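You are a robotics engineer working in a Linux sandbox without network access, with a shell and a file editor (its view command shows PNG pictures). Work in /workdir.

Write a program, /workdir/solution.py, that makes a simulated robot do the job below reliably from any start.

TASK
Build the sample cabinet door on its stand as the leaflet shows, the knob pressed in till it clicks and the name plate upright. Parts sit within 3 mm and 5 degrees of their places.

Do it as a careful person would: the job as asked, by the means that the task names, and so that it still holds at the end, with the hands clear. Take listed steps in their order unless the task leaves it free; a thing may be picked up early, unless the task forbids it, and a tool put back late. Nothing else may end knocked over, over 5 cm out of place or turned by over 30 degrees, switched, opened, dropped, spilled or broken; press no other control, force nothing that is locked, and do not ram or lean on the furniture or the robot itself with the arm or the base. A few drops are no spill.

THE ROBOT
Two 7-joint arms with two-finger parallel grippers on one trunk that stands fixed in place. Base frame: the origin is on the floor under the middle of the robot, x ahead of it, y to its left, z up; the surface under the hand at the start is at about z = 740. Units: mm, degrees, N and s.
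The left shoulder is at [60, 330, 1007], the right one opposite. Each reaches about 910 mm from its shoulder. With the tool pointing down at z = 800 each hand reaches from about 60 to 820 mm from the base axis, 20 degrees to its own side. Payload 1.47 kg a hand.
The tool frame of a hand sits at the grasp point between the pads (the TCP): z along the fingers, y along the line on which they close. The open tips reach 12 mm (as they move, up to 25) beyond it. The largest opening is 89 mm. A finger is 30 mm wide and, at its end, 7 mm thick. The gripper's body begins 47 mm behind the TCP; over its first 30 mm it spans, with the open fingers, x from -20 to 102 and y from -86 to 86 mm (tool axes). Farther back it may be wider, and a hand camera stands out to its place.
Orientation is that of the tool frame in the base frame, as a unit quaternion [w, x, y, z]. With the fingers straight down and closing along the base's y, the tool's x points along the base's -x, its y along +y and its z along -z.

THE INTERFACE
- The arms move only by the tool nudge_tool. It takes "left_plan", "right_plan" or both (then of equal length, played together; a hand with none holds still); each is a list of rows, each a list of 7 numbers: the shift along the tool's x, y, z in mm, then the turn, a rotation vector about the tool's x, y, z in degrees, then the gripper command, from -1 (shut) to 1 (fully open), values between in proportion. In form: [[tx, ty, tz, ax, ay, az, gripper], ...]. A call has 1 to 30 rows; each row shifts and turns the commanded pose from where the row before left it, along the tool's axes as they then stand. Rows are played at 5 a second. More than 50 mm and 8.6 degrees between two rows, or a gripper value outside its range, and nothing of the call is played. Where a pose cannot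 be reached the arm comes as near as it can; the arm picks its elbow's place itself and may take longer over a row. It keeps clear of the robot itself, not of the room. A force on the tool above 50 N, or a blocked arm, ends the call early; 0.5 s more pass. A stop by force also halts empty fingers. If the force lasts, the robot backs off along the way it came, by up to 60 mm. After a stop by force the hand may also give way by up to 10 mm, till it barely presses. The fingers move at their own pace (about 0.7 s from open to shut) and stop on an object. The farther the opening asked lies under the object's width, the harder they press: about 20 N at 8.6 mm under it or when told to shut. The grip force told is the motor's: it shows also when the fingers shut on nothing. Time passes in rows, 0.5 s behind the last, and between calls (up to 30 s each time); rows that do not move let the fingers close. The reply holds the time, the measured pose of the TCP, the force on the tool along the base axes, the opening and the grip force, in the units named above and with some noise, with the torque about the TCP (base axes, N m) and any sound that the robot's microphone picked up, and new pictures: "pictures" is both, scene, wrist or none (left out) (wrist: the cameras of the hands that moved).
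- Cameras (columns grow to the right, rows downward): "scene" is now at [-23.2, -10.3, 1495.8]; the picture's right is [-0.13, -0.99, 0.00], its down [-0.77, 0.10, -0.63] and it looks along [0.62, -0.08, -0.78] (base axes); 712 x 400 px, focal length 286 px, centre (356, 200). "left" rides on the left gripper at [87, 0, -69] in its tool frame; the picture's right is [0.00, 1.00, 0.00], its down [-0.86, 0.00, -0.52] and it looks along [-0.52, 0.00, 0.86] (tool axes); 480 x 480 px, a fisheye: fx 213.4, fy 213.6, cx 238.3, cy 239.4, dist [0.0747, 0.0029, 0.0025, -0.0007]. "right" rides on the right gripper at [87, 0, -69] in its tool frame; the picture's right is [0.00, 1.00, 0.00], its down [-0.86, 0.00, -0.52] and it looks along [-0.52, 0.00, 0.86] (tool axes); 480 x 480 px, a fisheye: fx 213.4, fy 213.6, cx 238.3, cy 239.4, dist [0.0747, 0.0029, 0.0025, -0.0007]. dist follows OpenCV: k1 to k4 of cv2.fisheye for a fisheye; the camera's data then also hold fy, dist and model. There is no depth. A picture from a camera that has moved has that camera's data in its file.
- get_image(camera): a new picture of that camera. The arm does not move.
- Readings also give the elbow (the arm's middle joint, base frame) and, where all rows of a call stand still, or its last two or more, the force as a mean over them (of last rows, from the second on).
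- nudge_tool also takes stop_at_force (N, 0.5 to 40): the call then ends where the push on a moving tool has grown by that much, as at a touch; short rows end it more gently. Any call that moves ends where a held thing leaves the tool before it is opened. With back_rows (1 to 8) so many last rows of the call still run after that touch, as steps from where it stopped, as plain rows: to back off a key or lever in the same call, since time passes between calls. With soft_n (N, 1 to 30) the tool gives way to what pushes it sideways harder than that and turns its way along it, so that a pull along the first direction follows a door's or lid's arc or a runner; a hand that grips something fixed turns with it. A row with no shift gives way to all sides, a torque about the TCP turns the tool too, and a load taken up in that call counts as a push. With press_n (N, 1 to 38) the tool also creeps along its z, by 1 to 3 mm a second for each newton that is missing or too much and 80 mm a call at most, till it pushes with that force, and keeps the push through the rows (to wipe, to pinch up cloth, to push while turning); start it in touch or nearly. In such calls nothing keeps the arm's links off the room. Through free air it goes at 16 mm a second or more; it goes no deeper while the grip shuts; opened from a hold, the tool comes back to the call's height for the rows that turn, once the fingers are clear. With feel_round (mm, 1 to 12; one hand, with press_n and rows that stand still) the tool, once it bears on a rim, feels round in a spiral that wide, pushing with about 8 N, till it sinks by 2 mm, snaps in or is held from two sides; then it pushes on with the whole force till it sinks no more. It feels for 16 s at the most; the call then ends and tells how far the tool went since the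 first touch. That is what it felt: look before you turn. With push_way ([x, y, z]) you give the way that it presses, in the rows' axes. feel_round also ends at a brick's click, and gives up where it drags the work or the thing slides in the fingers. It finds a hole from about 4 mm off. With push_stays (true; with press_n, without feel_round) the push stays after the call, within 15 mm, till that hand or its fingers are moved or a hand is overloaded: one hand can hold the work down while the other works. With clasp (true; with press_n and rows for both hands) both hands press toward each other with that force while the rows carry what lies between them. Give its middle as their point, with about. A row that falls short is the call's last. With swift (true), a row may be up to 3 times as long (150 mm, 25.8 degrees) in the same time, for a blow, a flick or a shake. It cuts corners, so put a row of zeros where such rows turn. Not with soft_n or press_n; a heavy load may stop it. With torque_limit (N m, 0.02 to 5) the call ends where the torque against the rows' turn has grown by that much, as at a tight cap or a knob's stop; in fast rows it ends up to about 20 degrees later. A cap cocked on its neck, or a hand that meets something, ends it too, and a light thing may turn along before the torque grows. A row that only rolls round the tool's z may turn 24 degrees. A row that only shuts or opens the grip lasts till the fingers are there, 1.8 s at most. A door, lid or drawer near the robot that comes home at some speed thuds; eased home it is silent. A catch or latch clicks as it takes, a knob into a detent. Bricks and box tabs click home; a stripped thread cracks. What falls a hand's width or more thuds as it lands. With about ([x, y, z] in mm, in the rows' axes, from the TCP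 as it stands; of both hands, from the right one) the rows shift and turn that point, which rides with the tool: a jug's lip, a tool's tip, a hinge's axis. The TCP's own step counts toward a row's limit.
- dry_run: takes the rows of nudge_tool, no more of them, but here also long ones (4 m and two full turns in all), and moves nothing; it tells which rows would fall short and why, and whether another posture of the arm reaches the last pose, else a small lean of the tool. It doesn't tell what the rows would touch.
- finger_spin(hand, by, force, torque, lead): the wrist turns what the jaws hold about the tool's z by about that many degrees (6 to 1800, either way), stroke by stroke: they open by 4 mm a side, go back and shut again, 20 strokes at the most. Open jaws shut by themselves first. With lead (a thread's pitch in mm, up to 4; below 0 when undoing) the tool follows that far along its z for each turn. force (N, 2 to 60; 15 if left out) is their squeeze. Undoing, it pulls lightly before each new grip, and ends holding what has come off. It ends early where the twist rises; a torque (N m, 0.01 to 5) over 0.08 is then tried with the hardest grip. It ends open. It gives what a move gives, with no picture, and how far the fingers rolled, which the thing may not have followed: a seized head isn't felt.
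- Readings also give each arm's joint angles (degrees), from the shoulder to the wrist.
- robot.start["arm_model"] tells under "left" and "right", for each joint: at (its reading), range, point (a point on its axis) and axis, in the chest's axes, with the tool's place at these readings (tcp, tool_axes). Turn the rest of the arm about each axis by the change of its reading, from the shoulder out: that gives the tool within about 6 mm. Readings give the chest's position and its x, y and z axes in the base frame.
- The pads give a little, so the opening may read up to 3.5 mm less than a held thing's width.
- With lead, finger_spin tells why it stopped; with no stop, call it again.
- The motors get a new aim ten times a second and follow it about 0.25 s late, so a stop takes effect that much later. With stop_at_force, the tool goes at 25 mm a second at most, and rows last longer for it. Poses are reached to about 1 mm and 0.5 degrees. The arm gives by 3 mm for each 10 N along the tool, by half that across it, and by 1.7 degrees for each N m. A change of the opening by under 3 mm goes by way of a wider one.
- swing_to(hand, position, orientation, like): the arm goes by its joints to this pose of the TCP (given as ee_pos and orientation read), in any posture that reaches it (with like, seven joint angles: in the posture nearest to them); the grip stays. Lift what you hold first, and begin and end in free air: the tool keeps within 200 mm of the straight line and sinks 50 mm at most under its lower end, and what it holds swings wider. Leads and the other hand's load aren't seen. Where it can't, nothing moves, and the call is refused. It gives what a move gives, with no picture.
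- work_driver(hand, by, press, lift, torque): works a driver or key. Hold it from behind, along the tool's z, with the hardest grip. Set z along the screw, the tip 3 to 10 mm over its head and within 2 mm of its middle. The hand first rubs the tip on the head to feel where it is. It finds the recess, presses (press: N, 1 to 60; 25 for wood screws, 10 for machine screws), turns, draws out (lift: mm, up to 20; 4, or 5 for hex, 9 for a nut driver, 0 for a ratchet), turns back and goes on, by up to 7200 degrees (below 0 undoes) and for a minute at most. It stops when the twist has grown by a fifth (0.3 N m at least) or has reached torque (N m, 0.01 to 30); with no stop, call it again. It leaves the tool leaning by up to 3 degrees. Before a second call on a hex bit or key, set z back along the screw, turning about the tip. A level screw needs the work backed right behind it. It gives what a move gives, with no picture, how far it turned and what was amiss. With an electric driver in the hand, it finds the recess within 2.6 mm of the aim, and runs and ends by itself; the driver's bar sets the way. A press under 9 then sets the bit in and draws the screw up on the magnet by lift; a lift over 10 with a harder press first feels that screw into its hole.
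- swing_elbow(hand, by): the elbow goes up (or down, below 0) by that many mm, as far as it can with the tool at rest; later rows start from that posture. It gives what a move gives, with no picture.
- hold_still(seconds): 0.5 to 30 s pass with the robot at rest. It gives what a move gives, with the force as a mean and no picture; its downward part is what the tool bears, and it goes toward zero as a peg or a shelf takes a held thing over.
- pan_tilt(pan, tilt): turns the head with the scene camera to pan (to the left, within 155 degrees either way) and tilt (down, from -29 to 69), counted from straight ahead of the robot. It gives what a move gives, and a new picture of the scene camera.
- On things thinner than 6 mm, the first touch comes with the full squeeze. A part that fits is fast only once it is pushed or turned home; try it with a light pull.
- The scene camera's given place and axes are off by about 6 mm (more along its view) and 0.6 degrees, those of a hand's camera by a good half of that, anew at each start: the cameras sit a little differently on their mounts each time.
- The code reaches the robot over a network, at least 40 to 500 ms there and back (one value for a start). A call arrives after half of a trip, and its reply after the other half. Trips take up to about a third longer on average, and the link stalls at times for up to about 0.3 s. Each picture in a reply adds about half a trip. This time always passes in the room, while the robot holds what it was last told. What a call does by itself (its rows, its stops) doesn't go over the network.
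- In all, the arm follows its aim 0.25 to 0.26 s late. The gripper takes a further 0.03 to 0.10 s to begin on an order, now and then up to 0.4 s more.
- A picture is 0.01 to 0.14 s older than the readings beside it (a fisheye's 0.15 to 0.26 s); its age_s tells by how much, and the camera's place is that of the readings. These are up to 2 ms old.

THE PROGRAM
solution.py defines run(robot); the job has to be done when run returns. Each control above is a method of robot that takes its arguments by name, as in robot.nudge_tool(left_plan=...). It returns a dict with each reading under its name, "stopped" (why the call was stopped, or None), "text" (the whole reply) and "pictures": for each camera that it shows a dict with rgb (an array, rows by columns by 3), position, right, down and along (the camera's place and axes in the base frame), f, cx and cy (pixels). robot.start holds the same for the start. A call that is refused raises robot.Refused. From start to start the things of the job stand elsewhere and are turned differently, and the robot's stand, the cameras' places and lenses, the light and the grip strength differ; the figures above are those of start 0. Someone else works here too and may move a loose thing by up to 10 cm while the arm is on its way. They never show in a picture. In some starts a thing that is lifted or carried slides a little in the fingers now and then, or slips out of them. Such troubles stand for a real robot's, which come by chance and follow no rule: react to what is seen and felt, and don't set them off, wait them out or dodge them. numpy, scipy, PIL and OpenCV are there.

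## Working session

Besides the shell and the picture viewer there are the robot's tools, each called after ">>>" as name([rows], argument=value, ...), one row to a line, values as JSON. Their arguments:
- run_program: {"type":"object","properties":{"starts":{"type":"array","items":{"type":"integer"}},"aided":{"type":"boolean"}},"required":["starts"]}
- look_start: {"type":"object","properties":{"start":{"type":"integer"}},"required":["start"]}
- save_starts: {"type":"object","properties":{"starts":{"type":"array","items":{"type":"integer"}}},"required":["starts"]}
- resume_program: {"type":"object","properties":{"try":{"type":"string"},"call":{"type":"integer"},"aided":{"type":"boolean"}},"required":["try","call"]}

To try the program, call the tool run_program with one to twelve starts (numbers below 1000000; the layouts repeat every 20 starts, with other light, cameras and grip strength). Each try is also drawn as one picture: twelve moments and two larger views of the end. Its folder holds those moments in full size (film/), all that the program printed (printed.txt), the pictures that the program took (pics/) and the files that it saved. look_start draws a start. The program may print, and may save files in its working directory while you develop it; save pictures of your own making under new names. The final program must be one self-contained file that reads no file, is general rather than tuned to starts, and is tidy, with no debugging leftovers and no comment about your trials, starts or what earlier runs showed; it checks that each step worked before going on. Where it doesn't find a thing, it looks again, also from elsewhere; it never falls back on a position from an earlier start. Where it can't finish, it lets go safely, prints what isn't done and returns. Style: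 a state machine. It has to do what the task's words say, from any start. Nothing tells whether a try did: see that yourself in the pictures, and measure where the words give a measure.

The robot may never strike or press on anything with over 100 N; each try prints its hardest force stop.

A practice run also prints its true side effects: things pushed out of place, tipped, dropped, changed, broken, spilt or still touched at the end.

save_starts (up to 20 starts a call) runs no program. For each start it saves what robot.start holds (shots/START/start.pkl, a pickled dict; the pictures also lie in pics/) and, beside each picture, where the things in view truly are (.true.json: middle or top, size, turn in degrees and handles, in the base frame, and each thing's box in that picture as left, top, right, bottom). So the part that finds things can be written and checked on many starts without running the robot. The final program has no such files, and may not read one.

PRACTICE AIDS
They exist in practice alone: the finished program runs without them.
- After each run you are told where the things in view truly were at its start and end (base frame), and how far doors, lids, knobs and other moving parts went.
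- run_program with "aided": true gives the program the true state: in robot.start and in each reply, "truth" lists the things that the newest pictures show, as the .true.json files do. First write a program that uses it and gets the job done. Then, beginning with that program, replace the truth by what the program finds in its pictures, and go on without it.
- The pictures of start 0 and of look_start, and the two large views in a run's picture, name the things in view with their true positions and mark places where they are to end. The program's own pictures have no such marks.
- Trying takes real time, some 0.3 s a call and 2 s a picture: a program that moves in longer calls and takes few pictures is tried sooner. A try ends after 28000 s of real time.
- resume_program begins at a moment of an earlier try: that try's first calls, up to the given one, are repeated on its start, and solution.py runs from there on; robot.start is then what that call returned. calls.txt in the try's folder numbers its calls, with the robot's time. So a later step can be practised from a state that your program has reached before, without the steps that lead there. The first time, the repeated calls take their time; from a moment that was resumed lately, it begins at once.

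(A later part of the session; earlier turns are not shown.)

```bash
cd /workdir; cat dev/job.py
```

```text
# ---------------------------------------------------------------- the job

SIDE = {'left': 1, 'right': -1}
OTHER = {'left': 'right', 'right': 'left'}
TRIES = 9  # troubles with one part before the job is given up
AWKWARD = 16.0  # the cost of a plan above which it is worth laying the part down another way


class Builder:
    """The state machine. Each state is a method that returns the next state."""

    def __init__(self, robot):
        self.rig, self.bench = Rig(robot), Bench()
        self.planner = Planner(self.rig.chains, self.bench)
        self.stand, self.todo = self.bench['stand'], list(STEPS)
        self.early = [step for step in STEPS if step.part not in PACKED]  # loose parts that may need moving first
        self.spots = []  # free places on the table
        self.doubts = {'knob'}  # parts that need a close look
        self.lost = None  # a body that is no longer where the bench has it
        self.barred = []  # grasps that have failed
        self.hand, self.grasp, self.pick, self.delivery = HANDS[0], None, None, None
        self.seat = None  # where the held part is going, in the stand's frame
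        self.anchor = None  # how it was last known to lie in the hand
        self.parted = None  # where it left the hand
        self.retreat = None  # the tool's way out of what it is in
        self.troubles, self.surveys, self.surveyed = 0, 0, False

    def run(self):
        state = self.survey
        while state:
            try:
                state = state()
            except Trouble as trouble:
                print(f'{self.step.part if self.todo else "end"}: {trouble}')
                self.troubles += 1
                state = self.recover if self.troubles < 2 * TRIES else None
        print('Not done: ' + ', '.join(step.part for step in self.todo) if self.todo else 'The door is built.')

    @property
    def step(self):
        return (self.early or self.todo)[0]

    @property
    def part(self):
        return self.bench[self.step.part]

    @property
    def way(self):
        return self.stand.T[:3, :3] @ self.step.way

    def goals(self):
        step = self.step
        return [Goal(self.stand.T @ step.seat @ turn, self.way, step.travel, step.slide, 0) for turn in self.part.shape.turns]

    def home(self, short=0.0):
        """The tool's pose when the part is so far short of its seat."""
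        return shifted(self.stand.T @ self.seat @ inv(self.part.T), -short * self.way)

    def short(self):
        """How far the part is short of its seat."""
        return (self.home()[:3, 3] - self.rig.tool(self.hand)[:3, 3]) @ self.way

    # ---- moving and looking

    def around(self, hand):
        """All that a hand has to keep clear of: the bench, the other arm and its load."""
        other = OTHER[hand]
        loads = [b.solids({other: self.rig.tool(other)}) for b in self.bench.values() if b.hand == other]
        return np.vstack([self.planner.obstacles(), grown(self.rig.arm(other), 10), *loads])

    def travel(self, hand, stretch):
        """Takes a hand along a free route to the start of a stretch. False if there is none."""
        rig, chain = self.rig, self.rig.chains[hand]
        load = next((b for b in self.bench.values() if b.hand == hand), None)
        path = self.planner.route(hand, rig.joints(hand), stretch.q, hand_boxes(rig.opening(hand)), load, self.around(hand))
        if path is None:
            return False
        if hand == self.hand:
            self.retreat = None
        stops = [q for a, b in zip(path, path[1:]) for q in np.linspace(a, b, int((np.abs(a - b) / STRIDE).max()) + 2)[1:]]
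        for q, T in zip(stops, [*chain.forward(stops)[0][:-1], stretch.T]):
            rig.swing(hand, T, q)
        return True

    def go(self, hand, T):
        """Takes a hand to T if that is free and in reach."""
        obstacles = self.around(hand)
        free = clearance(solids(T, hand_boxes(self.rig.opening(hand))), obstacles)[0] > 25
        stretch = free and self.planner.stretch(hand, [T], obstacles, self.rig.joints(hand))
        return bool(stretch) and self.travel(hand, stretch)

    def park(self, hand):
        T = downward((230, 430 * SIDE[hand], 1100), 60 * SIDE[hand])
        if gap(self.rig.tool(hand), T)[0] > 20 and not self.go(hand, T):
            raise Trouble(f'the {hand} hand finds no way to its rest')

    def overview(self):
        """Pictures of the whole bench from the head and from above; each time from other places."""
        rig, shift = self.rig, ((0, 0), (40, -130), (40, 130))[self.surveys % 3]
        rig.call('pan_tilt', pan=shift[1] / 10 - 6, tilt=54)
        views = [rig.view('scene', rig.now['pictures']['scene'])]
        for hand in (h for h in HANDS if h not in rig.loads):
            rig.grip(hand, WIDEST)
            for x, y, yaw, lean in ((400, 220, 0, 0), (500, 20, 90, -10), (480, 200, 190, -10)):
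                if self.go(hand, downward((x + shift[0], SIDE[hand] * y + shift[1] - 70, 1050), SIDE[hand] * yaw, lean)):
                    views.append(rig.look(hand))
            self.park(hand)
        return views

    def close_ups(self, point, count, hands=None):
        """Pictures of a point from the nearer hand, turned differently for each and as near as there is room."""
        views = []
        for hand in hands or sorted(HANDS, key=lambda h: -SIDE[h] * point[1]):
            if not views:
                self.park(OTHER[hand])
                self.rig.grip(hand, WIDEST)
            for yaw in () if views else (10, 100, 190, 280):
                for height in (110, 150, 200, 280):
                    T = downward(point + height * Z, SIDE[hand] * yaw)
                    if len(views) < count and self.go(hand, shifted(T, -30 * T[:3, 0])):
                        views.append(self.rig.look(hand))
                        break
        return views

    def fence(self):
        """Keeps the hands off whatever may stand to the left and right of the kit."""
        ys = np.concatenate([apply(b.T, b.shape.corners)[:, 1] for b in self.bench.known(self.bench['leaflet']) if not b.hand])
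        self.planner.unknown = [box(200, 1100, *span, TABLE, TABLE + 105) for span in ((ys.max() + 60, 1200), (-1200, ys.min() - 60))]

    def sight(self):
        """Looks how the part lies in the hand, from that hand and from the head. Returns the hand's picture."""
        views = [self.rig.look(self.hand), self.rig.look('scene')]
        if self.bench.in_hand(self.part, self.anchor, views, self.grasp.width):
            self.anchor = self.part.T
        return views[0]

    # ---- states: finding

    def survey(self):
        """Looks over the bench for all that is not known."""
        bench, mounts, first = self.bench, list(self.rig.mounts.values()), not self.spots
        for hand in HANDS:
            self.park(hand)
        if self.lost:
            bench.put(self.lost, None)
        self.lost, self.surveyed, self.planner.unknown = None, False, [UNSEEN]
        views = self.overview()
        self.surveys += 1
        for name in ('stand', 'stile holder', 'panel holder', 'leaflet'):
            if bench[name].T is None and bench.find(bench[name], views, mounts=mounts if first else ()) and first:
                bench.calibrate(views, mounts)
        if any(bench[name].T is None for name in ('stand', 'stile holder', 'panel holder')):
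            raise Trouble('the stand or a holder is not to be seen')
        self.fence()
        if first:
            for hand in HANDS:
                views += self.close_ups((self.stand.middle + vec(300, -70, 800)) / 2, 3, [hand])
            bench.calibrate(views, mounts)
            self.spots = bare_spots(views)
        for name, body in bench.items():
            if body.T is None and name != 'leaflet' and bench.find(body, views, self.surveys > 1):
                self.spots += [body.middle[:2]] if first else []
                self.doubts |= set() if first else {name}
        if first:
            bench.calibrate(views, mounts)
        self.fence()
        self.surveyed = True
        log('survey', *[k for k, b in bench.items() if b.T is None], *mounts)
        return self.choose

    def choose(self):
        """Turns to the next part; of the two rails it takes the one that lies the right way up."""
        if self.todo and self.part.base is self.stand:
            self.todo.pop(0)
            self.troubles, self.barred = 0, []
        if not self.todo or self.troubles >= TRIES:
            return self.give_up
        bench, (lower, upper) = self.bench, (self.bench['lower rail'], self.bench['upper rail'])
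        if all(b.T is not None and not b.base and not b.hand for b in (lower, upper)) and lower.T[2, 2] < upper.T[2, 2] - 0.5:
            bench['lower rail'], bench['upper rail'] = upper, lower
        if self.part.T is None:
            raise Trouble('the part is not to be seen')
        if self.part.hand:
            return self.reroute
        if self.step.part in self.doubts and not self.part.base:
            return self.examine
        return self.foresee if self.early else self.prepare

    def examine(self):
        """Looks closely how a loose part lies."""
        views = self.close_ups(self.part.middle, 2)
        self.doubts.discard(self.step.part)
        if views and not self.bench.find(self.part, views, True):
            self.lost = self.part
            raise Trouble('the part is not where it seemed to be')
        return self.choose

    def seek(self):
        """Looks for a part that has left the hand: in the seat or holder below that place, else all over the bench."""
        bench, step = self.bench, self.step
        seats = [(self.stand, step.seat)] if step.part != 'knob' or self.rig.clicked() else []
        if step.part in PACKED:
            seats.append((bench[PACKED[step.part][0]], pose(PACKED[step.part][1])))
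        for base, seat in seats if self.parted is not None else ():
            point = apply(base.T @ seat, self.part.shape.middle)
            if norm((point - self.parted)[:2]) < 40 and bench.sits(self.part, base, seat, self.close_ups(point, 2)):
                return self.choose
        return self.survey

    # ---- states: fetching

    def foresee(self):
        """Tries a loose part's step on the model. If the door would be in the way by then, the part is moved now."""
        done = [(self.bench[step.part], self.bench[step.part].T, step.seat) for step in STEPS[:STEPS.index(self.step)]]
        for body, _, seat in done:
            body.T = self.stand.T @ seat
        plan = self.planner.direct(self.part, self.goals(), patience=20)
        for body, T, _ in done:
            body.T = T
        log('foresee', self.step.part, plan and plan.cost)
        return self.go_on if plan and plan.cost < AWKWARD else self.prepare

    def go_on(self):
        """Leaves the loose part where it is till its turn comes."""
        self.early.pop(0)
        self.troubles, self.barred = 0, []
        return self.choose

    def prepare(self):
        """Plans the grasp; if no one grasp serves well, the part is first laid down another way."""
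        planner, part, fences = self.planner, self.part, self.planner.unknown
        for planner.unknown in (fences, []):
            plan = None if self.early else planner.direct(part, self.goals(), self.barred)
            if not plan or plan.cost > AWKWARD:
                detour = planner.by_table(part, self.goals(), self.spots, self.barred)
                plan = detour if detour and (not plan or detour.cost < plan.cost) else plan
            if plan:
                _, self.grasp, self.pick, self.delivery = plan
                self.hand = self.grasp.hand
                log('==', self.step.part, self.hand, self.grasp.width, plan.cost, 'lean', np.degrees(np.arccos(-0.99999 * vec((part.T @ self.grasp.G)[2, 2], (self.delivery.goal.T @ self.grasp.G)[2, 2]))), self.delivery.short, self.delivery.goal.travel, 'fence', len(planner.unknown), 't', self.rig.now['time'])
                return self.reach
            if self.early:
                return self.go_on
        self.fence()
        self.doubts.add(self.step.part)
        raise Trouble('no grasp serves')

    def check_part(self, within):
        """Looks at the part, which has to be within so many mm and degrees of where it was."""
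        part, before = self.part, self.part.T
        view = self.rig.look(self.hand)
        if not self.bench.follow(part, [view]):
            log('  unseen', self.bench.last.support, self.bench.last.seen)
            raise Trouble('the part is not where it was')
        if part.base:
            fit([(part, [view], moves(part.T, (1, 1, 0), (0.5, 0.5, 1)))], self.bench.known(), (4, 2))
        log('  seen', *gap(before @ self.grasp.G, part.T @ self.grasp.G), self.bench.last.support, self.bench.last.seen)
        if max(gap(before @ self.grasp.G, part.T @ self.grasp.G)) > within:
            raise Trouble('the part has been moved')

    def reach(self):
        """Brings the open hand before the part."""
        self.park(OTHER[self.hand])
        self.rig.grip(self.hand, self.pick.opening)
        if not self.travel(self.hand, self.pick.stretch):
            self.barred.append(self.grasp)
            raise Trouble('no free route to the part')
        self.retreat = self.rig.aims[self.hand]
        self.check_part(6)
        return self.take

    def take(self):
        """Goes round the part with the fingers, and shuts them once it is seen between them."""
        rig, hand, part, grasp = self.rig, self.hand, self.part, self.grasp
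        T = part.T @ grasp.G
        self.retreat = shifted(T, -BACK_OFF * T[:3, 2])
        rig.line(hand, self.retreat)
        if not rig.line(hand, T, 5, stop_at_force=5):
            self.barred.append(grasp)
            raise Trouble('the fingers met something')
        self.check_part(4)
        rig.settle(hand, part.T @ grasp.G, 0.9)
        offset = (inv(rig.tool(hand)) @ part.T - inv(grasp.G))[:3, 3]
        rig.grip(hand, 0)
        log('  grip', rig.opening(hand), rig.now[hand + '_gripper_force'])
        if abs(rig.opening(hand) - grasp.width + 1) > 3:
            self.barred.append(grasp)
            raise Trouble('the fingers did not shut on the part')
        part.T, part.hand, part.base = shifted(inv(grasp.G), offset * (1, 0, 1)), hand, None
        rig.loads[hand], rig.sounds, self.anchor = grasp.width, '', part.T
        self.doubts.discard(self.step.part)
        return self.lift

    def lift(self):
        """Draws the part up, clear of its holder and its neighbours."""
        rig, hand = self.rig, self.hand
        self.retreat = shifted(rig.aims[hand], LIFT * Z)
        if not rig.line(hand, self.retreat, 5, stop_at_force=15):
            raise Trouble('the part does not come up')
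        self.sight()
        return self.carry

    def reroute(self):
        """Plans anew for the part as it is held: to its seat, or else down onto the table."""
        part, near = self.part, self.rig.joints(self.hand)
        self.grasp = self.grasp._replace(G=inv(part.T))
        unfit = self.early or self.troubles >= TRIES or self.stand.T is None or self.step.part in self.doubts
        seats = [] if unfit else self.goals()
        for goals in (seats, sum(self.planner.lay_goals(part, self.spots), [])):
            found = [d for d in (self.planner.place(part, self.grasp, near, goal) for goal in goals) if d]
            if found:
                self.delivery = min(found, key=lambda d: d.cost)
                return self.carry
        raise Trouble('no place in reach for the part')

    def carry(self):
        """Takes the part to its joint, or to its place on the table."""
        self.park(OTHER[self.hand])
        if not self.travel(self.hand, self.delivery.stretch):
            raise Trouble('no free route with the part')
        self.retreat = self.rig.aims[self.hand]
        return self.align if self.delivery.goal.travel else self.lay

    def lay(self):
        """Lowers the part onto the table and lets go."""
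        rig, hand, part, goal = self.rig, self.hand, self.part, self.delivery.goal
        self.sight()
        rig.line(hand, shifted(goal.T @ inv(part.T), HOVER * Z))
        rig.shift(hand, (self.delivery.short - HOVER - 1) * Z, 1.5, stop_at_force=3)
        self.let_go(goal.T, BACK_OFF)
        self.doubts.add(self.step.part)
        self.troubles, self.barred = self.troubles + 1, []
        return self.go_on if self.early else self.choose

    def let_go(self, T, distance):
        """Opens the hand on the part, which stays at T, and draws back."""
        rig, hand = self.rig, self.hand
        self.part.T, self.part.hand = T, None
        self.retreat = shifted(rig.aims[hand], -distance * rig.aims[hand][:3, 2])
        rig.grip(hand, slack(self.grasp.width))
        rig.line(hand, self.retreat, 10)

    # ---- states: joining

    def check_door(self, views):
        """Brings the stand's place up to date; it has to be about where it was."""
        before = self.stand.T
        if not self.bench.follow(self.stand, views):
            log('  door unseen', self.bench.last.support, self.bench.last.seen)
            self.lost = self.stand
            raise Trouble('the stand is not where it was')
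        log('  door', (inv(before) @ self.stand.T)[:2, 3], yaw_of(inv(before) @ self.stand.T), self.bench.last.support, self.bench.last.seen)
        if max(gap(before, self.stand.T)) > 6:
            raise Trouble('the stand has been moved')

    def align(self):
        """Looks at the part and its joint; a wide part that hides the joint is first held aside."""
        rig, hand = self.rig, self.hand
        self.seat = inv(self.stand.T) @ self.delivery.goal.T
        views = [self.sight()]
        if self.part.shape is CROWN:
            across = self.stand.T[:3, 1]
            rig.shift(hand, -100 * across * np.sign(across @ self.stand.middle))
            views.append(rig.look(hand))
            rig.line(hand, self.retreat)
        self.check_door(views)
        self.retreat = self.home(self.step.travel + HOVER)
        rig.line(hand, self.retreat)
        if not rig.line(hand, self.home(self.step.travel + 6), 5, stop_at_force=4):
            raise Trouble('the part met something before its joint')
        self.check_door([self.sight()] + views[1:])
        return self.click if self.part.shape is KNOB else self.enter

    def probes(self, spread=1.0):
        """Sets the part just before its joint, each time farther out on a spiral, with a new look now and then."""
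        rig, hand, step = self.rig, self.hand, self.step
        pitch = (0.55, 0.8, 0.45, 1.1)[self.troubles % 4]
        for k in range(20):
            if k:
                rig.shift(hand, -self.way * (step.travel + 3 - self.short()))
            if k % 6 == 2:
                self.sight()
            aside = rot(step.way, 137.5 * k + 50 * self.troubles) @ X * spread * pitch * np.sqrt(max(0, k - 1))
            rig.settle(hand, shifted(self.home(step.travel + 3), self.stand.T[:3, :3] @ aside))
            rel(self, 'aligned')
            yield
        raise Trouble('the part does not go in')

    def enter(self):
        """Feels for the joint with light touches; the plate, which is held stiffly, can also be slid round on its rim."""
        rig, hand, travel = self.rig, self.hand, self.step.travel
        entered = travel - min(5, travel / 2)
        for _ in self.probes():
            rig.shift(hand, self.way * (3 + min(10, travel)), 1.5, stop_at_force=3)
            rel(self, 'entered')
            if self.short() >= entered and self.part.shape is PLATE:
                rig.press(hand, self.way, 8, feel_round=2.5)
                rel(self, 'felt')
            if self.short() < entered:
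                return self.insert

    def insert(self):
        """Slides the part down its joint and presses it home."""
        rig, hand, end = self.rig, self.hand, self.delivery.short
        while self.short() > end + 1:
            before = self.short()
            rig.shift(hand, self.way * min(80, before - end), 4, stop_at_force=6)
            rel(self, 'on')
            if self.short() > before - 2:
                break
        if not end:
            rig.press(hand, self.way, 12)
            rel(self, 'pressed')
            rig.shift(hand, -3.5 * self.way)
        if self.short() > self.step.slide + 3:
            raise Trouble('the part sticks in its joint')
        return self.release

    def click(self):
        """Pushes the knob in till it is heard to click, and brings the door back upright. Failing that, it is gripped afresh."""
        rig, hand = self.rig, self.hand
        self.doubts.add(self.step.part)
        for _ in self.probes((0.7, 1, 1.4)):
            for force, short in ((3, np.inf), (5, 2.5), (7, 0)):
                rig.shift(hand, self.way * (self.short() + 11), 0.8, stop_at_force=force)
                rig.call('hold_still', seconds=0.5)
                rel(self, 'pushed')
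                if rig.clicked():
                    rig.shift(hand, self.way * self.short(), 2)
                    return self.release
                if self.short() > short:
                    break

    def release(self):
        """Lets go of the part in its joint."""
        depth = self.step.travel - self.delivery.short
        self.let_go(self.stand.T @ self.seat, BACK_OFF + max(0, depth - 60))
        return self.verify

    def verify(self):
        """Looks whether the part sits where it should."""
        part = self.part
        if not self.bench.sits(part, self.stand, self.seat, [self.rig.look(self.hand)]):
            self.parted, part.T = part.middle, None
            raise Trouble('the part is not seen in its seat')
        return self.choose

    # ---- states: trouble and the end

    def recover(self):
        """Takes the hand out of whatever it is in, and goes on from what is known. An empty hand opens first."""
        rig, hand = self.rig, self.hand
        if self.todo and self.part.hand and hand not in rig.loads:
            self.parted = apply(rig.tool(hand), self.part.middle)
            self.part.hand, self.part.T = None, None
        if self.pick and hand not in rig.loads:
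            rig.grip(hand, self.pick.opening)
        if self.retreat is not None:
            rig.line(hand, self.retreat, 5, stop_at_force=20)
            self.retreat = None
        if not self.todo or self.troubles >= TRIES:
            return self.give_up
        if self.lost or not self.surveyed:
            return self.survey
        if self.part.T is None:
            return self.seek
        if not self.part.hand:
            views = self.close_ups(self.part.middle, 2)
            if not views or not self.bench.follow(self.part, views):
                self.lost = self.part
                return self.survey
        return self.choose

    def give_up(self):
        """Puts down what a hand still holds, and takes both hands out of the way."""
        if self.todo and self.part.hand:
            return self.reroute
        if self.early and self.surveyed:
            return self.go_on
        for hand in HANDS:
            self.park(hand)


def run(robot):
    Builder(robot).run()
```

```bash
cd /workdir; cat dev/head.py dev/geo.py dev/shapes.py dev/kin.py
```

```text
"""Builds the sample cabinet door on its stand.

The program keeps a model of the bench made of boxes. It finds the things in pictures,
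plans every grasp and arm motion against that model, looks again before each grasp and
each joint, and makes the joints by touch.
"""
from collections import namedtuple
from itertools import product

import cv2
import numpy as np
from scipy import ndimage
from scipy.sparse.csgraph import dijkstra
from scipy.spatial.transform import Rotation


# ---------------------------------------------------------------- geometry

X, Y, Z = np.eye(3)


def vec(*a):
    return np.array(a, float)


def norm(v):
    return np.linalg.norm(v, axis=-1)


def unit(v):
    return v / (norm(v)[..., None] + 1e-12)


def rot(axis, deg=1.0):
    """Matrix of the rotation vector axis * deg, in degrees."""
    return cv2.Rodrigues(np.radians(np.asarray(axis, float) * deg))[0]


def rotvec(R):
    return Rotation.from_matrix(R).as_rotvec(degrees=True)


def spins(axis, deg):
    """Rotation matrices about one axis (or one axis each) for an array of angles."""
    return Rotation.from_rotvec(np.radians(deg)[:, None] * axis).as_matrix()


def turned(R, v):
    return (R @ v[..., None])[..., 0]


def back(R):
    return np.swapaxes(R, -1, -2)


def angle_about(axis, u, v):
    """The turn about axis that takes u toward v."""
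    across = (u * v).sum(-1) - (axis * u).sum(-1) * (axis * v).sum(-1)
    return np.degrees(np.arctan2((axis * np.cross(u, v)).sum(-1), across))


def pose(p=(0, 0, 0), R=None):
    T = np.eye(4)
    T[:3, 3] = p
    if R is not None:
        T[:3, :3] = R
    return T


def inv(T):
    return pose(-T[:3, :3].T @ T[:3, 3], T[:3, :3].T)


def apply(T, P):
    return P @ T[:3, :3].T + T[:3, 3]


def shifted(T, d):
    return pose(T[:3, 3] + d, T[:3, :3])


def pivot(point, axis, deg):
    """The motion that turns about an axis through a point."""
    R = rot(axis, deg)
    return pose(point - R @ point, R)


def flat_pose(x, y, z, yaw):
    return pose((x, y, z), rot(Z, yaw))


def yaw_of(T):
    return np.degrees(np.arctan2(T[1, 0], T[0, 0]))


def gap(A, B):
    """Distance (mm) and angle (degrees) between two poses."""
    c = (np.trace(A[:3, :3].T @ B[:3, :3]) - 1) / 2
    return norm(A[:3, 3] - B[:3, 3]), np.degrees(np.arccos(np.clip(c, -1, 1)))


def blend(A, B, t):
    turn = rotvec(A[:3, :3].T @ B[:3, :3])
    return pose(A[:3, 3] + t * (B[:3, 3] - A[:3, 3]), A[:3, :3] @ rot(turn, t))


def sweep(T, d, step=8.0):
    """The poses that T passes through on a shift by d."""
    return np.array([shifted(T, d * t) for t in np.linspace(0, 1, int(norm(d) / step) + 2)])


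def tool_pose(p, z, x):
    """Tool frame at p with the fingers along z and the camera's side toward x."""
    z = unit(np.asarray(z, float))
    x = unit(x - z * (x @ z))
    return pose(p, np.column_stack([x, np.cross(z, x), z]))


def downward(p, yaw, lean=0.0):
    """Tool pose with the fingers down; at yaw 0 the camera is on the robot's side."""
    return pose(p, rot(Z, yaw) @ rot(Y, 180 - lean))


def box(x0, x1, y0, y1, z0, z1):
    return np.array([[x0, y0, z0], [x1, y1, z1]], float)


def centred(sx, sy, z0, z1, x=0.0, y=0.0):
    return box(x - sx / 2, x + sx / 2, y - sy / 2, y + sy / 2, z0, z1)


def corners(b):
    return np.array([[b[i, 0], b[j, 1], b[k, 2]] for i in (0, 1) for j in (0, 1) for k in (0, 1)])


def solids(T, boxes):
    """Boxes at each of these poses, as rows: middle, three axes, half sizes."""
    T, boxes = np.reshape(T, (-1, 1, 4, 4)), np.reshape(boxes, (-1, 2, 3))
    out = np.empty((len(T), len(boxes), 5, 3))
    out[:, :, 0] = turned(T[..., :3, :3], boxes.mean(1)) + T[..., :3, 3]
    out[:, :, 1:4] = back(T[..., :3, :3])
    out[:, :, 4] = (boxes[:, 1] - boxes[:, 0]) / 2
    return out


def clearance(A, B, enough=40.0):
    """For each set of solids in A, its least gap from the solids B (by separating axes)."""
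    least, each, A = np.full(len(A), enough), A.shape[1], A.reshape(-1, 5, 3)
    d = A[:, None, 0] - B[None, :, 0]
    outside = np.maximum(np.abs(np.einsum('abk,bik->abi', d, B[:, 1:4], optimize=True)) - B[:, 4], 0)
    i, j = np.nonzero(norm(outside) - norm(A[:, 4])[:, None] < enough)
    a, b = A[i], B[j]
    mixed = np.cross(a[:, 1:4, None], b[:, None, 1:4]).reshape(-1, 9, 3)
    axes = np.hstack([a[:, 1:4], b[:, 1:4], unit(mixed + 1e-6 * a[:, 1:2])])
    extent = sum((np.abs(axes @ back(s[:, 1:4])) * s[:, 4:]).sum(2) for s in (a, b))
    np.minimum.at(least, i // each, (np.abs(turned(axes, d[i, j])) - extent).max(1))
    return least


def unhidden(eye, P, blocks):
    """Which points can be seen from the eye past these solids."""
    clear = np.ones(len(P), bool)
    for s in blocks:
        origin, D = s[1:4] @ (eye - s[0]), (P - eye) @ s[1:4].T + 1e-9
        t0, t1 = (-s[4] - origin) / D, (s[4] - origin) / D
        near, far = np.minimum(t0, t1).max(1), np.maximum(t0, t1).min(1)
        clear &= (near > far) | (far < 0) | (near > 1)
    return clear


# ---------------------------------------------------------------- the kit

TABLE = 740.0

# Colours as logarithms against the table's: brightness, red over blue, green over both. Middles, then spreads.
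BROWN, WOOD, PAINT, BLACK, BRASS, BARE = range(6)
TONES = np.array([[(-0.25, 0.62, -0.035), (0.35, 0.14, 0.025)], [(0.05, 0.73, 0.04), (0.35, 0.12, 0.02)],
                  [(0.65, 0.36, 0.0), (0.4, 0.11, 0.025)], [(-1.8, 0.15, 0.0), (0.8, 0.4, 0.1)],
                  [(0.0, 1.5, 0.2), (0.8, 0.55, 0.15)], [(-0.1, 0.03, 0.0), (0.4, 0.12, 0.03)]], np.float32)

# Where a thing may be gripped: the point between the pads, the axis they close on, the
# width there, how far the tips go past that point, and how unwelcome that grip is.
Handle = namedtuple('Handle', 'point axis width beyond cost')


def outline(b, z):
    """The four edges of a box at height z."""
    c = [(b[0, 0], b[0, 1], z), (b[1, 0], b[0, 1], z), (b[1, 0], b[1, 1], z), (b[0, 0], b[1, 1], z)]
    return [(c[i], c[(i + 1) % 4]) for i in range(4)]


def rim(sx, sy, z, x=0.0, y=0.0):
    return outline(centred(sx, sy, z, z, x, y), z)


def posts(b):
    """The four upright edges of a box."""
    return [(a, (a[0], a[1], b[1, 2])) for a, _ in outline(b, b[0, 2])]


def wire(b):
    return outline(b, b[0, 2]) + outline(b, b[1, 2]) + posts(b)


def ring(radius, z, sides=12):
    c = [(radius * np.cos(a), radius * np.sin(a), z) for a in np.arange(sides + 1) * 2 * np.pi / sides]
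    return list(zip(c, c[1:]))


def tilts(axis, *angles):
    return [rot(axis, a) for a in angles]


class Shape:
    """A thing in its own frame.

    tones, boxes: what it is made of. lines: the edges that show. turns: the motions that leave it
    the same. rests: the ways it can lie on the table, of which the first `usual` are the likely ones.
    lays: the ways to set it down, where they are not the rests.
    """

    def __init__(self, tones, boxes, lines, handles=(), turns=(), rests=(np.eye(3),), usual=1, lays=None):
        self.tones, self.boxes, self.lines = tones, np.array(boxes), np.array(lines, float)
        self.handles, self.turns, self.rests, self.usual = handles, [np.eye(4), *turns], rests, usual
        self.lays, samples = lays or rests, []
        for a, b in self.lines:
            length = norm(b - a)
            n, inset = int(np.sqrt(length) * 3), min(0.3, 1.2 / length)
            points = a + np.linspace(inset, 1 - inset, n)[:, None] * (b - a)
            samples.append(np.column_stack([points, np.tile(np.r_[unit(b - a), length / n], (n, 1))]))
        samples = np.vstack(samples)
        self.points, self.ways, self.spacing = samples[:, :3], samples[:, 3:6], samples[:, 6]
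        self.corners = np.vstack([corners(b) for b in self.boxes])
        self.middle = (self.corners.min(0) + self.corners.max(0)) / 2
        self.radius = norm(self.corners - self.middle).max()

    def resting(self, R):
        """The pose, turned by R, in which the shape rests on the table with its middle over the origin."""
        x, y, _ = R @ self.middle
        return pose((-x, -y, TABLE - (self.corners @ R[2]).min()), R)

    def joined(self, other, seat):
        """This shape with another one set squarely into it."""
        boxes = [*self.boxes, *np.sort(apply(seat, other.boxes), axis=1)]
        return Shape(self.tones + other.tones, boxes, [*self.lines, *apply(seat, other.lines)])


def stile_shape(side, marks, turns):
    """A stile with its groove on this side along x."""
    b = centred(38, 19, 0, 212)
    lines = wire(b) + [((19 * side, y, 0), (19 * side, y, 212)) for y in (-3.2, 3.2)] + marks
    handles = [Handle(vec(0, 0, z), axis, width, beyond, cost + extra)
               for z, cost in ((187, 0), (150, 1), (106, 1), (25, 3))
               for axis, width, beyond, extra in ((Y, 19, 12, 0), (X, 38, 5, 1.5))]
    return Shape([PAINT], [b], lines, handles, turns, tilts(X, 0, 90, 270, 180) + tilts(Y, 90, 270))


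HALF_TURN = pose(R=rot(Z, 180))
MORTISE, SLOT, HOLE = 76.0, -42.0, pose((4.5, -9.5, 167.5), rot(X, 90))
STAND = Shape([BROWN], [centred(240, 130, 0, 32)],
              rim(240, 130, 32) + rim(70.4, 4.4, 32, 0, SLOT) + rim(38, 19, 32, -MORTISE, 10) + rim(38, 19, 32, MORTISE, 10))
PLAIN = stile_shape(1, [], [pivot(106 * Z, X, 180)])
DRILLED = stile_shape(-1, list(apply(HOLE, np.array(rim(7.5, 7.5, 0)))), [])
RAIL = Shape([PAINT, WOOD], [centred(114, 19, 0, 38), centred(130, 6, 0, 29)],
             wire(centred(114, 19, 0, 38)) + [((-57, y, 38), (57, y, 38)) for y in (-3.2, 3.2)],
             [Handle(vec(x, 0, z), Y, 19, 3, abs(x) / 15 + 4 * (z != 19)) for x in (0, -20, 20, -38, 38) for z in (19, 7, 31)]
             + [Handle(19 * Z, Z, 38, 0, 3)],
             [HALF_TURN], tilts(X, 0, 180, 90), usual=2)
PANEL = Shape([PAINT], [centred(130, 6, 0, 132)], wire(centred(130, 6, 0, 132)),
              [Handle(vec(x, 0, 117), Y, 6, 13, abs(x) / 20) for x in (0, -25, 25)], [HALF_TURN], tilts(X, 90))
CROWN = Shape([PAINT] * 2, [centred(217, 45, 16, 23), centred(200, 28, 0, 16)], rim(217, 45, 23),
              [Handle(vec(x, 0, 18), Y, 45, beyond, abs(x) / 20 + cost) for x in (0, -35, 35) for beyond, cost in ((11, 0), (3, 3))],
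              [HALF_TURN])
PLATE = Shape([BRASS], [centred(70, 4, 0, 50)], wire(centred(70, 4, 0, 50)), [Handle(41 * Z, X, 70, 10, 0)], rests=tilts(X, 90))
KNOB = Shape([BLACK] * 3, [centred(25, 25, 28.3, 36.7), centred(11, 11, 10, 11.6), centred(6.4, 6.4, 0.5, 28)],
             wire(centred(24.8, 24.8, 28.4, 36.6)) + rim(6.4, 6.4, 0.6) + posts(centred(6.4, 6.4, 0.6, 10)) + ring(7.4, 10.8)
             + [(a, (a[0], a[1], 28)) for a, _ in ring(4.5, 12, 4)],
             [Handle(z * Z, axis, 26, beyond, cost) for axis in (X, Y) for z, beyond, cost in ((34, 8, 0), (31, 2.5, 2))]
             + [Handle(33 * Z + out * np.cross(axis, Z), axis, 26, 3, 3) for axis in (X, Y) for out in (-9, 9)],
             [pose(R=R) for R in tilts(Z, 90, 180, 270)], tilts(X, 0, 180, 73, 90), usual=4, lays=tilts(X, 73, 112, 0))
STILE_HOLDER = Shape([WOOD], [centred(130, 170, 0, 30)], rim(130, 170, 30))
PANEL_HOLDER = Shape([WOOD], [centred(148, 130, 0, 28)], rim(148, 130, 28))
LEAFLET = Shape([PAINT], [box(-212, 212, 0, 12, 0, 300)], [e for e in wire(box(-210, 210, 0, 0, 0, 297)) if e[0] != e[1]],
                rests=tilts(X, -27))

# The things by name, and for those that come in a holder, that holder and their places in it.
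KIT = {'stand': STAND, 'stile holder': STILE_HOLDER, 'panel holder': PANEL_HOLDER, 'leaflet': LEAFLET,
       'crown': CROWN, 'lower rail': RAIL, 'upper rail': RAIL, 'knob': KNOB,
       'plain stile': PLAIN, 'drilled stile': DRILLED, 'panel': PANEL, 'name plate': PLATE}
PACKED = {'plain stile': ('stile holder', (33, 58, 8)), 'drilled stile': ('stile holder', (-33, 5, 8)),
          'panel': ('panel holder', (0, 35, 8)), 'name plate': ('panel holder', (0, -40, 8))}

# One joint: the part, its seat in the stand's frame (x to the viewer's right, y to the back), the way
# it goes in, how far it goes from first contact, and how much of that it may slide by itself.
Step = namedtuple('Step', 'part seat way travel slide')

STEPS = [Step('plain stile', pose((-MORTISE, 10, 10)), -Z, 22, 0),
         Step('drilled stile', pose((MORTISE, 10, 10)), -Z, 22, 0),
         Step('lower rail', pose((0, 10, 32)), -Z, 190, 130),
         Step('panel', pose((0, 10, 61)), -Z, 161, 0),
         Step('upper rail', pose((0, 10, 222), rot(X, 180)), -Z, 38, 0),
         Step('crown', pose((0, 10, 214)), -Z, 8, 0),
         Step('knob', pose((MORTISE, 10, 10)) @ HOLE @ pose(-10 * Z), Y, 10, 0),
         Step('name plate', pose((0, SLOT, 10)), -Z, 22, 0)]


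class Body:
    """A shape at a pose: in the base frame, or in the frame of the hand that holds it; None while unknown.

    It may sit in another body, its base. Each fit to pictures sets how much of its
    edges was in sight (seen) and how much of that was found there (found).
    """

    def __init__(self, shape, T=None, hand=None):
        self.shape, self.T, self.hand = shape, T, hand
        self.base, self.seat = None, None
        self.seen, self.found = 0.0, 0.0

    @property
    def support(self):
        return self.found / (self.seen + 2)

    @property
    def evidence(self):
        return self.found - 0.4 * self.seen

    @property
    def middle(self):
        return apply(self.T, self.shape.middle)

    def placed(self, tools):
        return tools[self.hand] @ self.T if self.hand else self.T

    def solids(self, tools):
        return solids(self.placed(tools), self.shape.boxes)[0]


# ---------------------------------------------------------------- hand and arm

HANDS = ('left', 'right')
WIDEST = 89.0
CAMERA = vec(87, 0, -69)
HAND_BOXES = [box(-22, 30, -53, 53, -80, -47), box(-38, 38, -56, 56, -160, -77), box(20, 108, -22, 22, -105, -47),
              box(20, 80, -12, 12, -135, -100), box(-60, -36, -22, 22, -125, -77), box(-42, 42, -42, 42, -195, -160)]


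def tip_reach(opening):
    """How far the finger tips reach beyond the TCP."""
    return np.sqrt(55.0 ** 2 - (opening / 2 - 8.9) ** 2) - 30.0


def finger_boxes(opening):
    """Pads, ribs and links of both fingers, in the tool frame."""
    w, t = opening / 2, tip_reach(opening)
    one = [box(-15, 15, w, w + 7, t - 38, t), box(-9, 9, w, w + 11.5, t - 38, t - 4), box(-8, 8, w, w + 15, t - 38, t - 12),
           box(-20, 20, w + 1, w + 23, t - 52, t - 33), box(-20, 20, w * 0.7, w + 42, -60, t - 46)]
    return one + [np.sort(b * (1, -1, 1), axis=0) for b in one]


def hand_boxes(opening):
    return finger_boxes(opening) + HAND_BOXES


class Chain:
    """One arm's joints and links. Its model is kept as it stands with all joints at zero."""

    def __init__(self, model, chest):
        self.limits = np.array(model['range'], float)
        M, points, axes = chest, [], []
        for at, point, axis in zip(model['at'], np.array(model['point']), unit(np.array(model['axis']))):
            points.append(apply(M, point))
            axes.append(M[:3, :3] @ axis)
            M = M @ pivot(point, axis, -at)
        self.points, self.axes = np.array(points), np.array(axes)
        self.tool = M @ pose(model['tcp'], np.array(model['tool_axes']).T)
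        self.side = np.sign(self.points[0, 1])
        self.easy = vec(*model['at'][:6], 0)
        shoulder, elbow, wrist = self.points[[0, 3, 4]]
        self.links = {2: [shoulder + box(-60, 60, -60, 60, -60, 230), elbow + box(-90, 60, -95, 95, -70, 60)],
                      3: [elbow + box(-130, 0, -70, 70, -20, 130), wrist + box(-50, 50, -50, 50, -220, -100)],
                      4: [wrist + box(-48, 48, -85, 85, -110, 45)],
                      5: [wrist + box(-120, 0, -48, 48, -65, 60)]}

    def forward(self, Q):
        """Tool poses and the links' solids for rows of joint angles."""
        Q = np.reshape(Q, (-1, 7))
        M, links = np.eye(4), []
        for k, (point, axis) in enumerate(zip(self.points, self.axes)):
            step = np.tile(np.eye(4), (len(Q), 1, 1))
            step[:, :3, :3] = spins(axis, Q[:, k])
            step[:, :3, 3] = point - step[:, :3, :3] @ point
            M = M @ step
            if k in self.links:
                links.append(solids(M, self.links[k]))
        return M @ self.tool, np.hstack(links)

    def postures(self, T):
        """The joint angles that reach T, found by stepping through the last joint, and their costs."""
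        a, (shoulder, elbow, wrist, flange) = self.axes, self.points[[0, 3, 4, 6]]
        G = T @ inv(self.tool)
        q7 = np.arange(-168.0, 169.0, 3.0)
        R7 = spins(a[6], -q7)
        W = apply(G, turned(R7, wrist - flange) + flange)
        upper, fore = elbow - shoulder, wrist - elbow
        lu, lf, reach = norm(upper), norm(fore), norm(W - shoulder)
        ok = (reach < lu + lf - 8) & (reach > 150)
        if not ok.any():
            return np.zeros((0, 7)), np.zeros(0)
        q7, Rw, W, reach = q7[ok], G[:3, :3] @ R7[ok], W[ok], reach[ok]
        bend = np.degrees(np.arccos((reach ** 2 - lu ** 2 - lf ** 2) / (2 * lu * lf)))
        q4 = (angle_about(a[3], fore, upper) + bend + 90) % 360 - 90
        R4 = spins(a[3], q4)
        have, want = unit(upper + turned(R4, fore)), unit(W - shoulder)
        hinge = unit(np.cross(have, want))
        Ra = spins(hinge, angle_about(hinge, have, want))
        roll, pitch = turned(Ra @ R4, a[4]), turned(Rw, a[5])
        C = (roll * want).sum(1) * (pitch * want).sum(1)
        A, B = (roll * pitch).sum(1) - C, (np.cross(want, roll) * pitch).sum(1)
        ratio = -C / (np.hypot(A, B) + 1e-9)
        found = []
        for way in (1, -1):
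            Rs = spins(want, np.degrees(np.arctan2(B, A) + way * np.arccos(np.clip(ratio, -1, 1)))) @ Ra
            M = back(Rs @ R4) @ Rw
            q5, q6 = angle_about(a[4], a[5], turned(M, a[5])), angle_about(a[5], turned(back(M), a[4]), a[4])
            lean = turned(Rs, a[2])
            for flip in (1, -1):
                q2 = flip * np.degrees(np.arccos(np.clip(lean @ a[2], -1, 1)))
                R2 = spins(a[1], q2)
                q1 = angle_about(a[0], turned(R2, a[2]), lean)
                q3 = angle_about(a[2], a[1], turned(back(spins(a[0], q1) @ R2) @ Rs, a[1]))
                rows = np.column_stack([q1, q2, q3, q4, q5, q6, q7, shoulder + turned(Rs, upper), reach])
                found.append(rows[np.abs(ratio) < 1])
        found = np.vstack(found)
        room = np.minimum(found[:, :7] - self.limits[:, 0], self.limits[:, 1] - found[:, :7])
        ok = (room.min(1) > 6) & (found[:, 9] > shoulder[2] - 60)
        q, E, reach, room = found[ok, :7], found[ok, 7:10], found[ok, 10], room[ok]
        cost = (np.maximum(0, 1 - room / 35) ** 2).sum(1) * 3
        cost += ((shoulder[2] + lu - E[:, 2]) / 150) ** 2 + (np.maximum(0, 400 - self.side * E[:, 1]) / 150) ** 2
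        cost += np.minimum((np.maximum(0, q[:, 1] + 25) / 25) ** 2, 2.0)
        cost += (np.maximum(0, reach - 600) / 30) ** 2 + (q[:, 4] / 90) ** 2 + (np.abs(q[:, 2]) > 120) * 2.0
        return q, cost
```

```bash
cd /workdir; cat dev/plan.py dev/rig.py
```

```text
# ---------------------------------------------------------------- planning

# The table, the camera's mast and the feet of the two arms.
FIXTURES = solids(np.eye(4), [box(-300, 1200, -1500, 1500, TABLE - 100, TABLE), box(-300, 0, -80, 80, TABLE, 1600),
                              centred(130, 130, TABLE, 1000, 60, 330), centred(130, 130, TABLE, 1000, 60, -330)])[0]
# The space that things may fill before the bench has been seen.
UNSEEN = box(150, 1100, -900, 900, TABLE, TABLE + 250)
BACK_OFF, LIFT, HOVER = 60.0, 45.0, 25.0
STRIDE = vec(45, 45, 45, 45, 45, 45, 100)  # the most that each joint turns in one swing

# A way to hold a part: the tool's pose in the part's frame and the width between the pads.
Grasp = namedtuple('Grasp', 'hand G width cost')
# A pick: its cost, the opening with which the hand comes in, and its stretch.
Pick = namedtuple('Pick', 'cost opening stretch')
# A stretch of straight moves: its cost, the posture to begin it in, and the tool's pose there.
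Stretch = namedtuple('Stretch', 'cost q T')
# A pose for a part, with its way in, travel and slide as in a Step.
Goal = namedtuple('Goal', 'T way travel slide cost')
# How a held part gets to a goal, and how far short of it the hand lets go.
Delivery = namedtuple('Delivery', 'cost goal short stretch')
Plan = namedtuple('Plan', 'cost grasp pick delivery')


def slack(width):
    """The opening with which the hand lets go of a thing of this width."""
    return min(WIDEST, width + 14)


def grasps(shape):
    """Each hand on each handle, coming from every side, either way round."""
    for handle in shape.handles:
        first = -X if handle.axis[2] else -Z
        for angle in range(0, 360, 15):
            z = rot(handle.axis, angle) @ first
            tcp = handle.point + z * (handle.beyond - tip_reach(handle.width))
            for side in (1, -1):
                for hand in HANDS:
                    yield Grasp(hand, tool_pose(tcp, z, side * np.cross(handle.axis, z)), handle.width, handle.cost)


def joint_distance(a, b):
    return np.abs((a - b) * vec(1, 1, 1, 1, 0.6, 0.6, 0.4)).sum(-1)


def lean_cost(T):
    """Fingers that point down are liked best."""
    lean = np.degrees(np.arccos(np.clip(-T[2, 2], -1, 1)))
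    return lean / 40 + (lean / 50) ** 2 if lean < 105 else np.inf


class Planner:
    """Finds grasps, postures and routes that keep hands, arms and loads clear of the things on the bench."""

    def __init__(self, chains, bench):
        self.chains, self.bench = chains, bench
        self.unknown = [UNSEEN]
        self.random = np.random.default_rng(0)

    def obstacles(self, *without):
        """The fixtures, the space not known to be free, and all that no hand holds."""
        return np.vstack([FIXTURES, solids(np.eye(4), self.unknown)[0]] + [b.solids({}) for b in self.bench.known(*without) if not b.hand])

    def stretch(self, hand, poses, obstacles, near):
        """The best posture at the first pose, not far from near, from which the arm can pass through them all."""
        chain, later = self.chains[hand], None
        for T in poses[::-1]:
            Q, cost = chain.postures(T)
            if later is not None and len(Q):
                allowed = 25 + gap(T, later[2])[0] / 5
                change = np.abs(Q[:, None] - later[0]).max(2)
                cost = cost + np.where(change < allowed, later[1] + change / 40, np.inf).min(1)
            Q, cost = Q[np.isfinite(cost)], cost[np.isfinite(cost)]
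            if not len(Q):
                return None
            room = clearance(chain.forward(Q)[1][:, 2:], obstacles)
            if room.max() < 6:
                return None
            later = Q[room >= 6], (cost + (40 - room) / 20)[room >= 6], T
        cost = later[1] / len(poses) + (joint_distance(later[0], near) / 250) ** 2
        return Stretch(cost.min(), later[0][cost.argmin()], poses[0])

    def pick(self, body, grasp):
        """The way in to this grasp and up with the body, if there is one."""
        T = body.T @ grasp.G
        if not np.isfinite(lean_cost(T)):
            return None
        everything = self.obstacles()
        way_in, way_up = sweep(T, -BACK_OFF * T[:3, 2]), sweep(T, LIFT * Z)
        shut = clearance(solids(way_up, hand_boxes(grasp.width)), self.obstacles(body)).min()
        if shut < 1.5:
            return None
        options = []
        for spare, extra in ((26, 0), (16, 0.1), (8, 0.5)):
            opening = min(WIDEST, grasp.width + spare)
            room = min(shut, clearance(solids(way_in, hand_boxes(opening)), everything).min())
            if room >= 1.5:
                options.append((max(0, 10 - room) / 4 + 3 * max(0, 3 - room) + extra, opening))
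            if room >= min(shut, 9):
                break
        found = options and self.stretch(grasp.hand, [way_in[-1], T, way_up[-1]], everything, self.chains[grasp.hand].easy)
        return Pick(found.cost + min(options)[0], min(options)[1], found) if found else None

    def place(self, body, grasp, near, goal):
        """The delivery of a body, held so, to a goal."""
        T = goal.T @ grasp.G
        if not np.isfinite(lean_cost(T)):
            return None
        obstacles, boxes = self.obstacles(body), hand_boxes(slack(grasp.width))
        way_in = sweep(T, -(goal.travel + HOVER) * goal.way, 4.0)[::-1]
        free = np.minimum.accumulate(clearance(solids(way_in, boxes), obstacles)) >= 3
        if not free[0]:
            return None
        end = way_in[free][-1]
        short = gap(end, T)[0]
        if short > goal.slide + 0.01:
            return None
        way_out = sweep(end, -(BACK_OFF + max(0, goal.travel - short - 60)) * T[:3, 2])
        room = clearance(solids(np.vstack([way_in[free], way_out]), boxes), obstacles).min()
        found = room >= 2.5 and self.stretch(grasp.hand, [way_in[0], end, way_out[-1]], obstacles, near)
        if not found:
            return None
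        cost = goal.cost + found.cost + lean_cost(T) + (max(0, 10 - room) / 4 if not short else short / 30 + 2)
        blind = goal.travel and not unhidden(apply(end, CAMERA), apply(end @ inv(grasp.G), body.shape.middle)[None] - goal.travel * goal.way, obstacles)[0]
        return Delivery(cost + 3 * blind, goal, short, found)

    def direct(self, body, goals, barred=(), patience=60):
        """The best plan in which one grasp takes a body to one of the goals, or None."""
        options = []
        for grasp in grasps(body.shape):
            cost = grasp.cost + lean_cost(body.T @ grasp.G) + sum(4 for b in barred if b.hand == grasp.hand and gap(grasp.G, b.G)[1] < 20)
            if np.isfinite(cost):
                options += [(cost + goal.cost + lean_cost(goal.T @ grasp.G), cost, grasp, goal) for goal in goals]
        best, picks = None, {}
        for least, cost, grasp, goal in sorted(options, key=lambda o: o[0]):
            if least + 1.0 >= (best.cost if best else np.inf) or patience <= 0:
                break
            if id(grasp) not in picks:
                picks[id(grasp)] = self.pick(body, grasp)
            pick = picks[id(grasp)]
            delivery = pick and self.place(body, grasp, pick.stretch.q, goal)
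            if delivery:
                patience -= 1
                if not best or cost + pick.cost + delivery.cost < best.cost:
                    best = Plan(cost + pick.cost + delivery.cost, grasp, pick, delivery)
        return best

    def lay_goals(self, body, spots):
        """Goals for a body on the roomiest of these spots of the table: a list for each way to set it down."""
        shape, others = body.shape, self.obstacles(body)[1:]
        rooms = clearance(solids(np.array([pose((*spot, TABLE + 20)) for spot in spots]), centred(1, 1, 0, 1)), others, 130.0)
        goals = [[] for _ in shape.lays]
        for k in np.argsort(-rooms, kind='stable')[:3]:
            for R, some in zip(shape.lays, goals):
                for yaw in range(0, 360, 45):
                    T = flat_pose(*spots[k], 0, yaw) @ shape.resting(R)
                    if clearance(solids(T, shape.boxes), others)[0] > 25:
                        some += [Goal(T @ turn, -Z, 0, 8, (130 - rooms[k]) / 50) for turn in shape.turns]
        return goals

    def by_table(self, body, goals, spots, barred):
        """The best plan that lays a body down so that a second grasp can take it to the goals."""
        start, stops = body.T, []
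        for some in filter(None, self.lay_goals(body, spots)):
            body.T = some[0].T
            onward = self.direct(body, goals, patience=5)
            body.T = start
            if onward or abs(some[0].T[2, :3] @ start[2, :3]) < 0.9:
                stops += [goal._replace(cost=goal.cost + (onward.cost if onward else 30)) for goal in some]
        return self.direct(body, stops, barred)

    def route(self, hand, start, end, boxes, load, obstacles):
        """Postures that lead from start to end by straight joint moves, or None."""
        chain = self.chains[hand]

        def room(Q):
            tools, links = chain.forward(Q)
            parts = [links[:, 2:], solids(tools, boxes)] + ([solids(tools @ load.T, load.shape.boxes)] if load else [])
            return clearance(np.hstack(parts), obstacles, 25.0), tools[:, :3, 3]

        ends, places = room([start, end])

        def free(Q):
            have, at = room(Q)
            need = np.minimum(ends - 1, 0.7 * ends) + 0.08 * norm(at[:, None] - places)
            return have >= np.minimum(need.min(1), 22)

        nodes, barred, passed = [start, end], set(), set()
        for noise in (0, 0, 0, 12, 25, 40):
            Q = np.array(nodes)
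            length = joint_distance(Q[:, None], Q) + 25
            for i, j in barred:
                length[i, j] = length[j, i] = 0
            for _ in range(150):
                before = dijkstra(length, indices=1, return_predecessors=True)[1]
                if before[0] < 0:
                    break
                path = [0]
                while path[-1] != 1:
                    path.append(before[path[-1]])
                for i, j in set(zip(path, path[1:])) - passed:
                    if not free(np.linspace(Q[i], Q[j], int(np.abs(Q[i] - Q[j]).max() / 1.5) + 3)).all():
                        barred.add((i, j))
                        length[i, j] = length[j, i] = 0
                        break
                    passed.add((i, j))
                else:
                    return Q[path]
            more = self.waypoints(chain, start, end, noise)
            nodes += list(more[free(more)])
        return None

    def waypoints(self, chain, start, end, noise):
        """Random postures above and beside the straight way from start to end."""
        found = []
        for t in np.clip(self.random.uniform(-0.4, 1.4, 24), 0, 1):
            q = start + t * (end - start)
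            offset = self.random.normal(0, 70, 3) * self.random.uniform(0, 2) + Z * self.random.uniform(0, 200)
            Q, cost = chain.postures(shifted(chain.forward(q)[0][0], offset))
            if len(Q):
                q = Q[(np.abs(Q - q).max(1) + 3 * cost).argmin()]
            found.append(q + self.random.normal(0, 1, 7) * noise)
        return np.clip(found, chain.limits[:, 0] + 6, chain.limits[:, 1] - 6)


# ---------------------------------------------------------------- the robot

class Trouble(Exception):
    """A step did not go as planned."""


class Refusal(Trouble):
    """The robot did not take an order."""


class Rig:
    """The robot's controls, its latest readings, and how its cameras sit on their mounts."""

    def __init__(self, robot):
        self.robot, self.now = robot, robot.start
        chest = pose(self.now['chest position'], np.array(self.now['chest axes']).T)
        self.chains = {h: Chain(self.now['arm_model'][h], chest) for h in HANDS}
        self.orders = {h: 1.0 for h in HANDS}
        self.loads, self.sounds = {}, ''
        self.aims = {h: self.tool(h) for h in HANDS}
        self.mounts = {name: np.zeros(6) for name in (*HANDS, 'scene')}

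    def call(self, control, **arguments):
        try:
            self.now = getattr(self.robot, control)(**arguments)
        except self.robot.Refused as refusal:
            raise Refusal(f'{control} was refused: {refusal}')
        self.sounds += str(self.now.get('heard') or '')
        for hand, width in list(self.loads.items()):
            if self.opening(hand) < max(1.5, width - 6):
                del self.loads[hand]
                self.aims[hand] = self.tool(hand)
                raise Trouble(f'the {hand} hand lost its load')
        return self.now

    def clicked(self):
        return 'snap' in self.sounds or 'click' in self.sounds

    def tool(self, hand):
        w, x, y, z = self.now[f'{hand}_orientation']
        return pose(self.now[f'{hand}_ee_pos'], Rotation.from_quat([x, y, z, w]).as_matrix())

    def joints(self, hand):
        return vec(*self.now[f'{hand}_joint angles'])

    def opening(self, hand):
        return float(np.clip(self.now[f'{hand}_opening'], 0, WIDEST))

    def arm(self, hand):
        """The solids of one arm and its hand as they stand."""
        links = self.chains[hand].forward(self.joints(hand))[1][0]
        return np.vstack([solids(self.tool(hand), hand_boxes(self.opening(hand)))[0], links])

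    def play(self, hand, steps, **options):
        rows = [[*map(float, step), self.orders[hand]] for step in steps]
        return self.call('nudge_tool', **{f'{hand}_plan': rows}, **options)

    def line(self, hand, T, step=20.0, **options):
        """Moves the tool straight from its last aim to T. False if a force stopped it."""
        start = self.aims[hand]
        distance, angle = gap(start, T)
        n = int(max(distance / step, angle / 6)) + 1
        way = [blend(start, T, t) for t in np.linspace(0, 1, n + 1)]
        steps = [np.r_[D[:3, 3], rotvec(D[:3, :3])] for D in (inv(a) @ b for a, b in zip(way, way[1:]))]
        stopped = any(self.play(hand, steps[k:k + 30], **options)['stopped'] for k in range(0, n, 30))
        self.aims[hand] = self.tool(hand) if stopped else T
        return not stopped

    def shift(self, hand, d, step=20.0, **options):
        return self.line(hand, shifted(self.aims[hand], d), step, **options)

    def settle(self, hand, T, within=0.5):
        """Moves to T through free air, and corrects the aim till the tool reads as there."""
        self.line(hand, T)
        for _ in range(3):
            distance, angle = gap(self.tool(hand), T)
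            if distance < within and angle < 0.25:
                break
            self.aims[hand] = blend(T, self.tool(hand), 0.8)
            self.line(hand, T)

    def swing(self, hand, T, q):
        """Goes by the joints to T in the posture q; where that is refused, by short straight moves along that way."""
        x, y, z, w = Rotation.from_matrix(T[:3, :3]).as_quat()
        try:
            free = not self.call('swing_to', hand=hand, position=T[:3, 3].tolist(), orientation=[w, x, y, z], like=q.tolist())['stopped']
            self.aims[hand] = T
        except Refusal:
            log('  REFUSED', self.joints(hand), q, self.joints('left'), self.joints('right'))
            way = self.chains[hand].forward(np.linspace(self.joints(hand), q, 5))[0]
            free = all(self.line(hand, stop) for stop in (*way[1:-1], T))
        if not free or max(gap(self.tool(hand), T)) > 10:
            self.aims[hand] = self.tool(hand)
            raise Trouble(f'the {hand} arm was stopped on its way')

    def grip(self, hand, opening):
        self.loads.pop(hand, None)
        self.orders[hand] = float(np.clip(2 * opening / WIDEST - 1, -1, 1))
        self.play(hand, [np.zeros(6)])

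    def press(self, hand, way, force, rows=5, **options):
        """Creeps along way till the tool pushes with this force."""
        way = self.tool(hand)[:3, :3].T @ way
        self.play(hand, np.zeros((rows, 6)), press_n=force, push_way=way.tolist(), **options)
        self.aims[hand] = self.tool(hand)

    def look(self, camera):
        self.call('hold_still', seconds=0.5)
        return self.view(camera, self.robot.get_image(camera=camera)['pictures'][camera])

    def view(self, camera, data):
        blocks = [solids(self.tool(h), finger_boxes(self.opening(h)))[0] if h == camera else self.arm(h) for h in HANDS]
        return View(camera, data, self.mounts[camera], {h: self.tool(h) for h in HANDS}, np.vstack(blocks))
```

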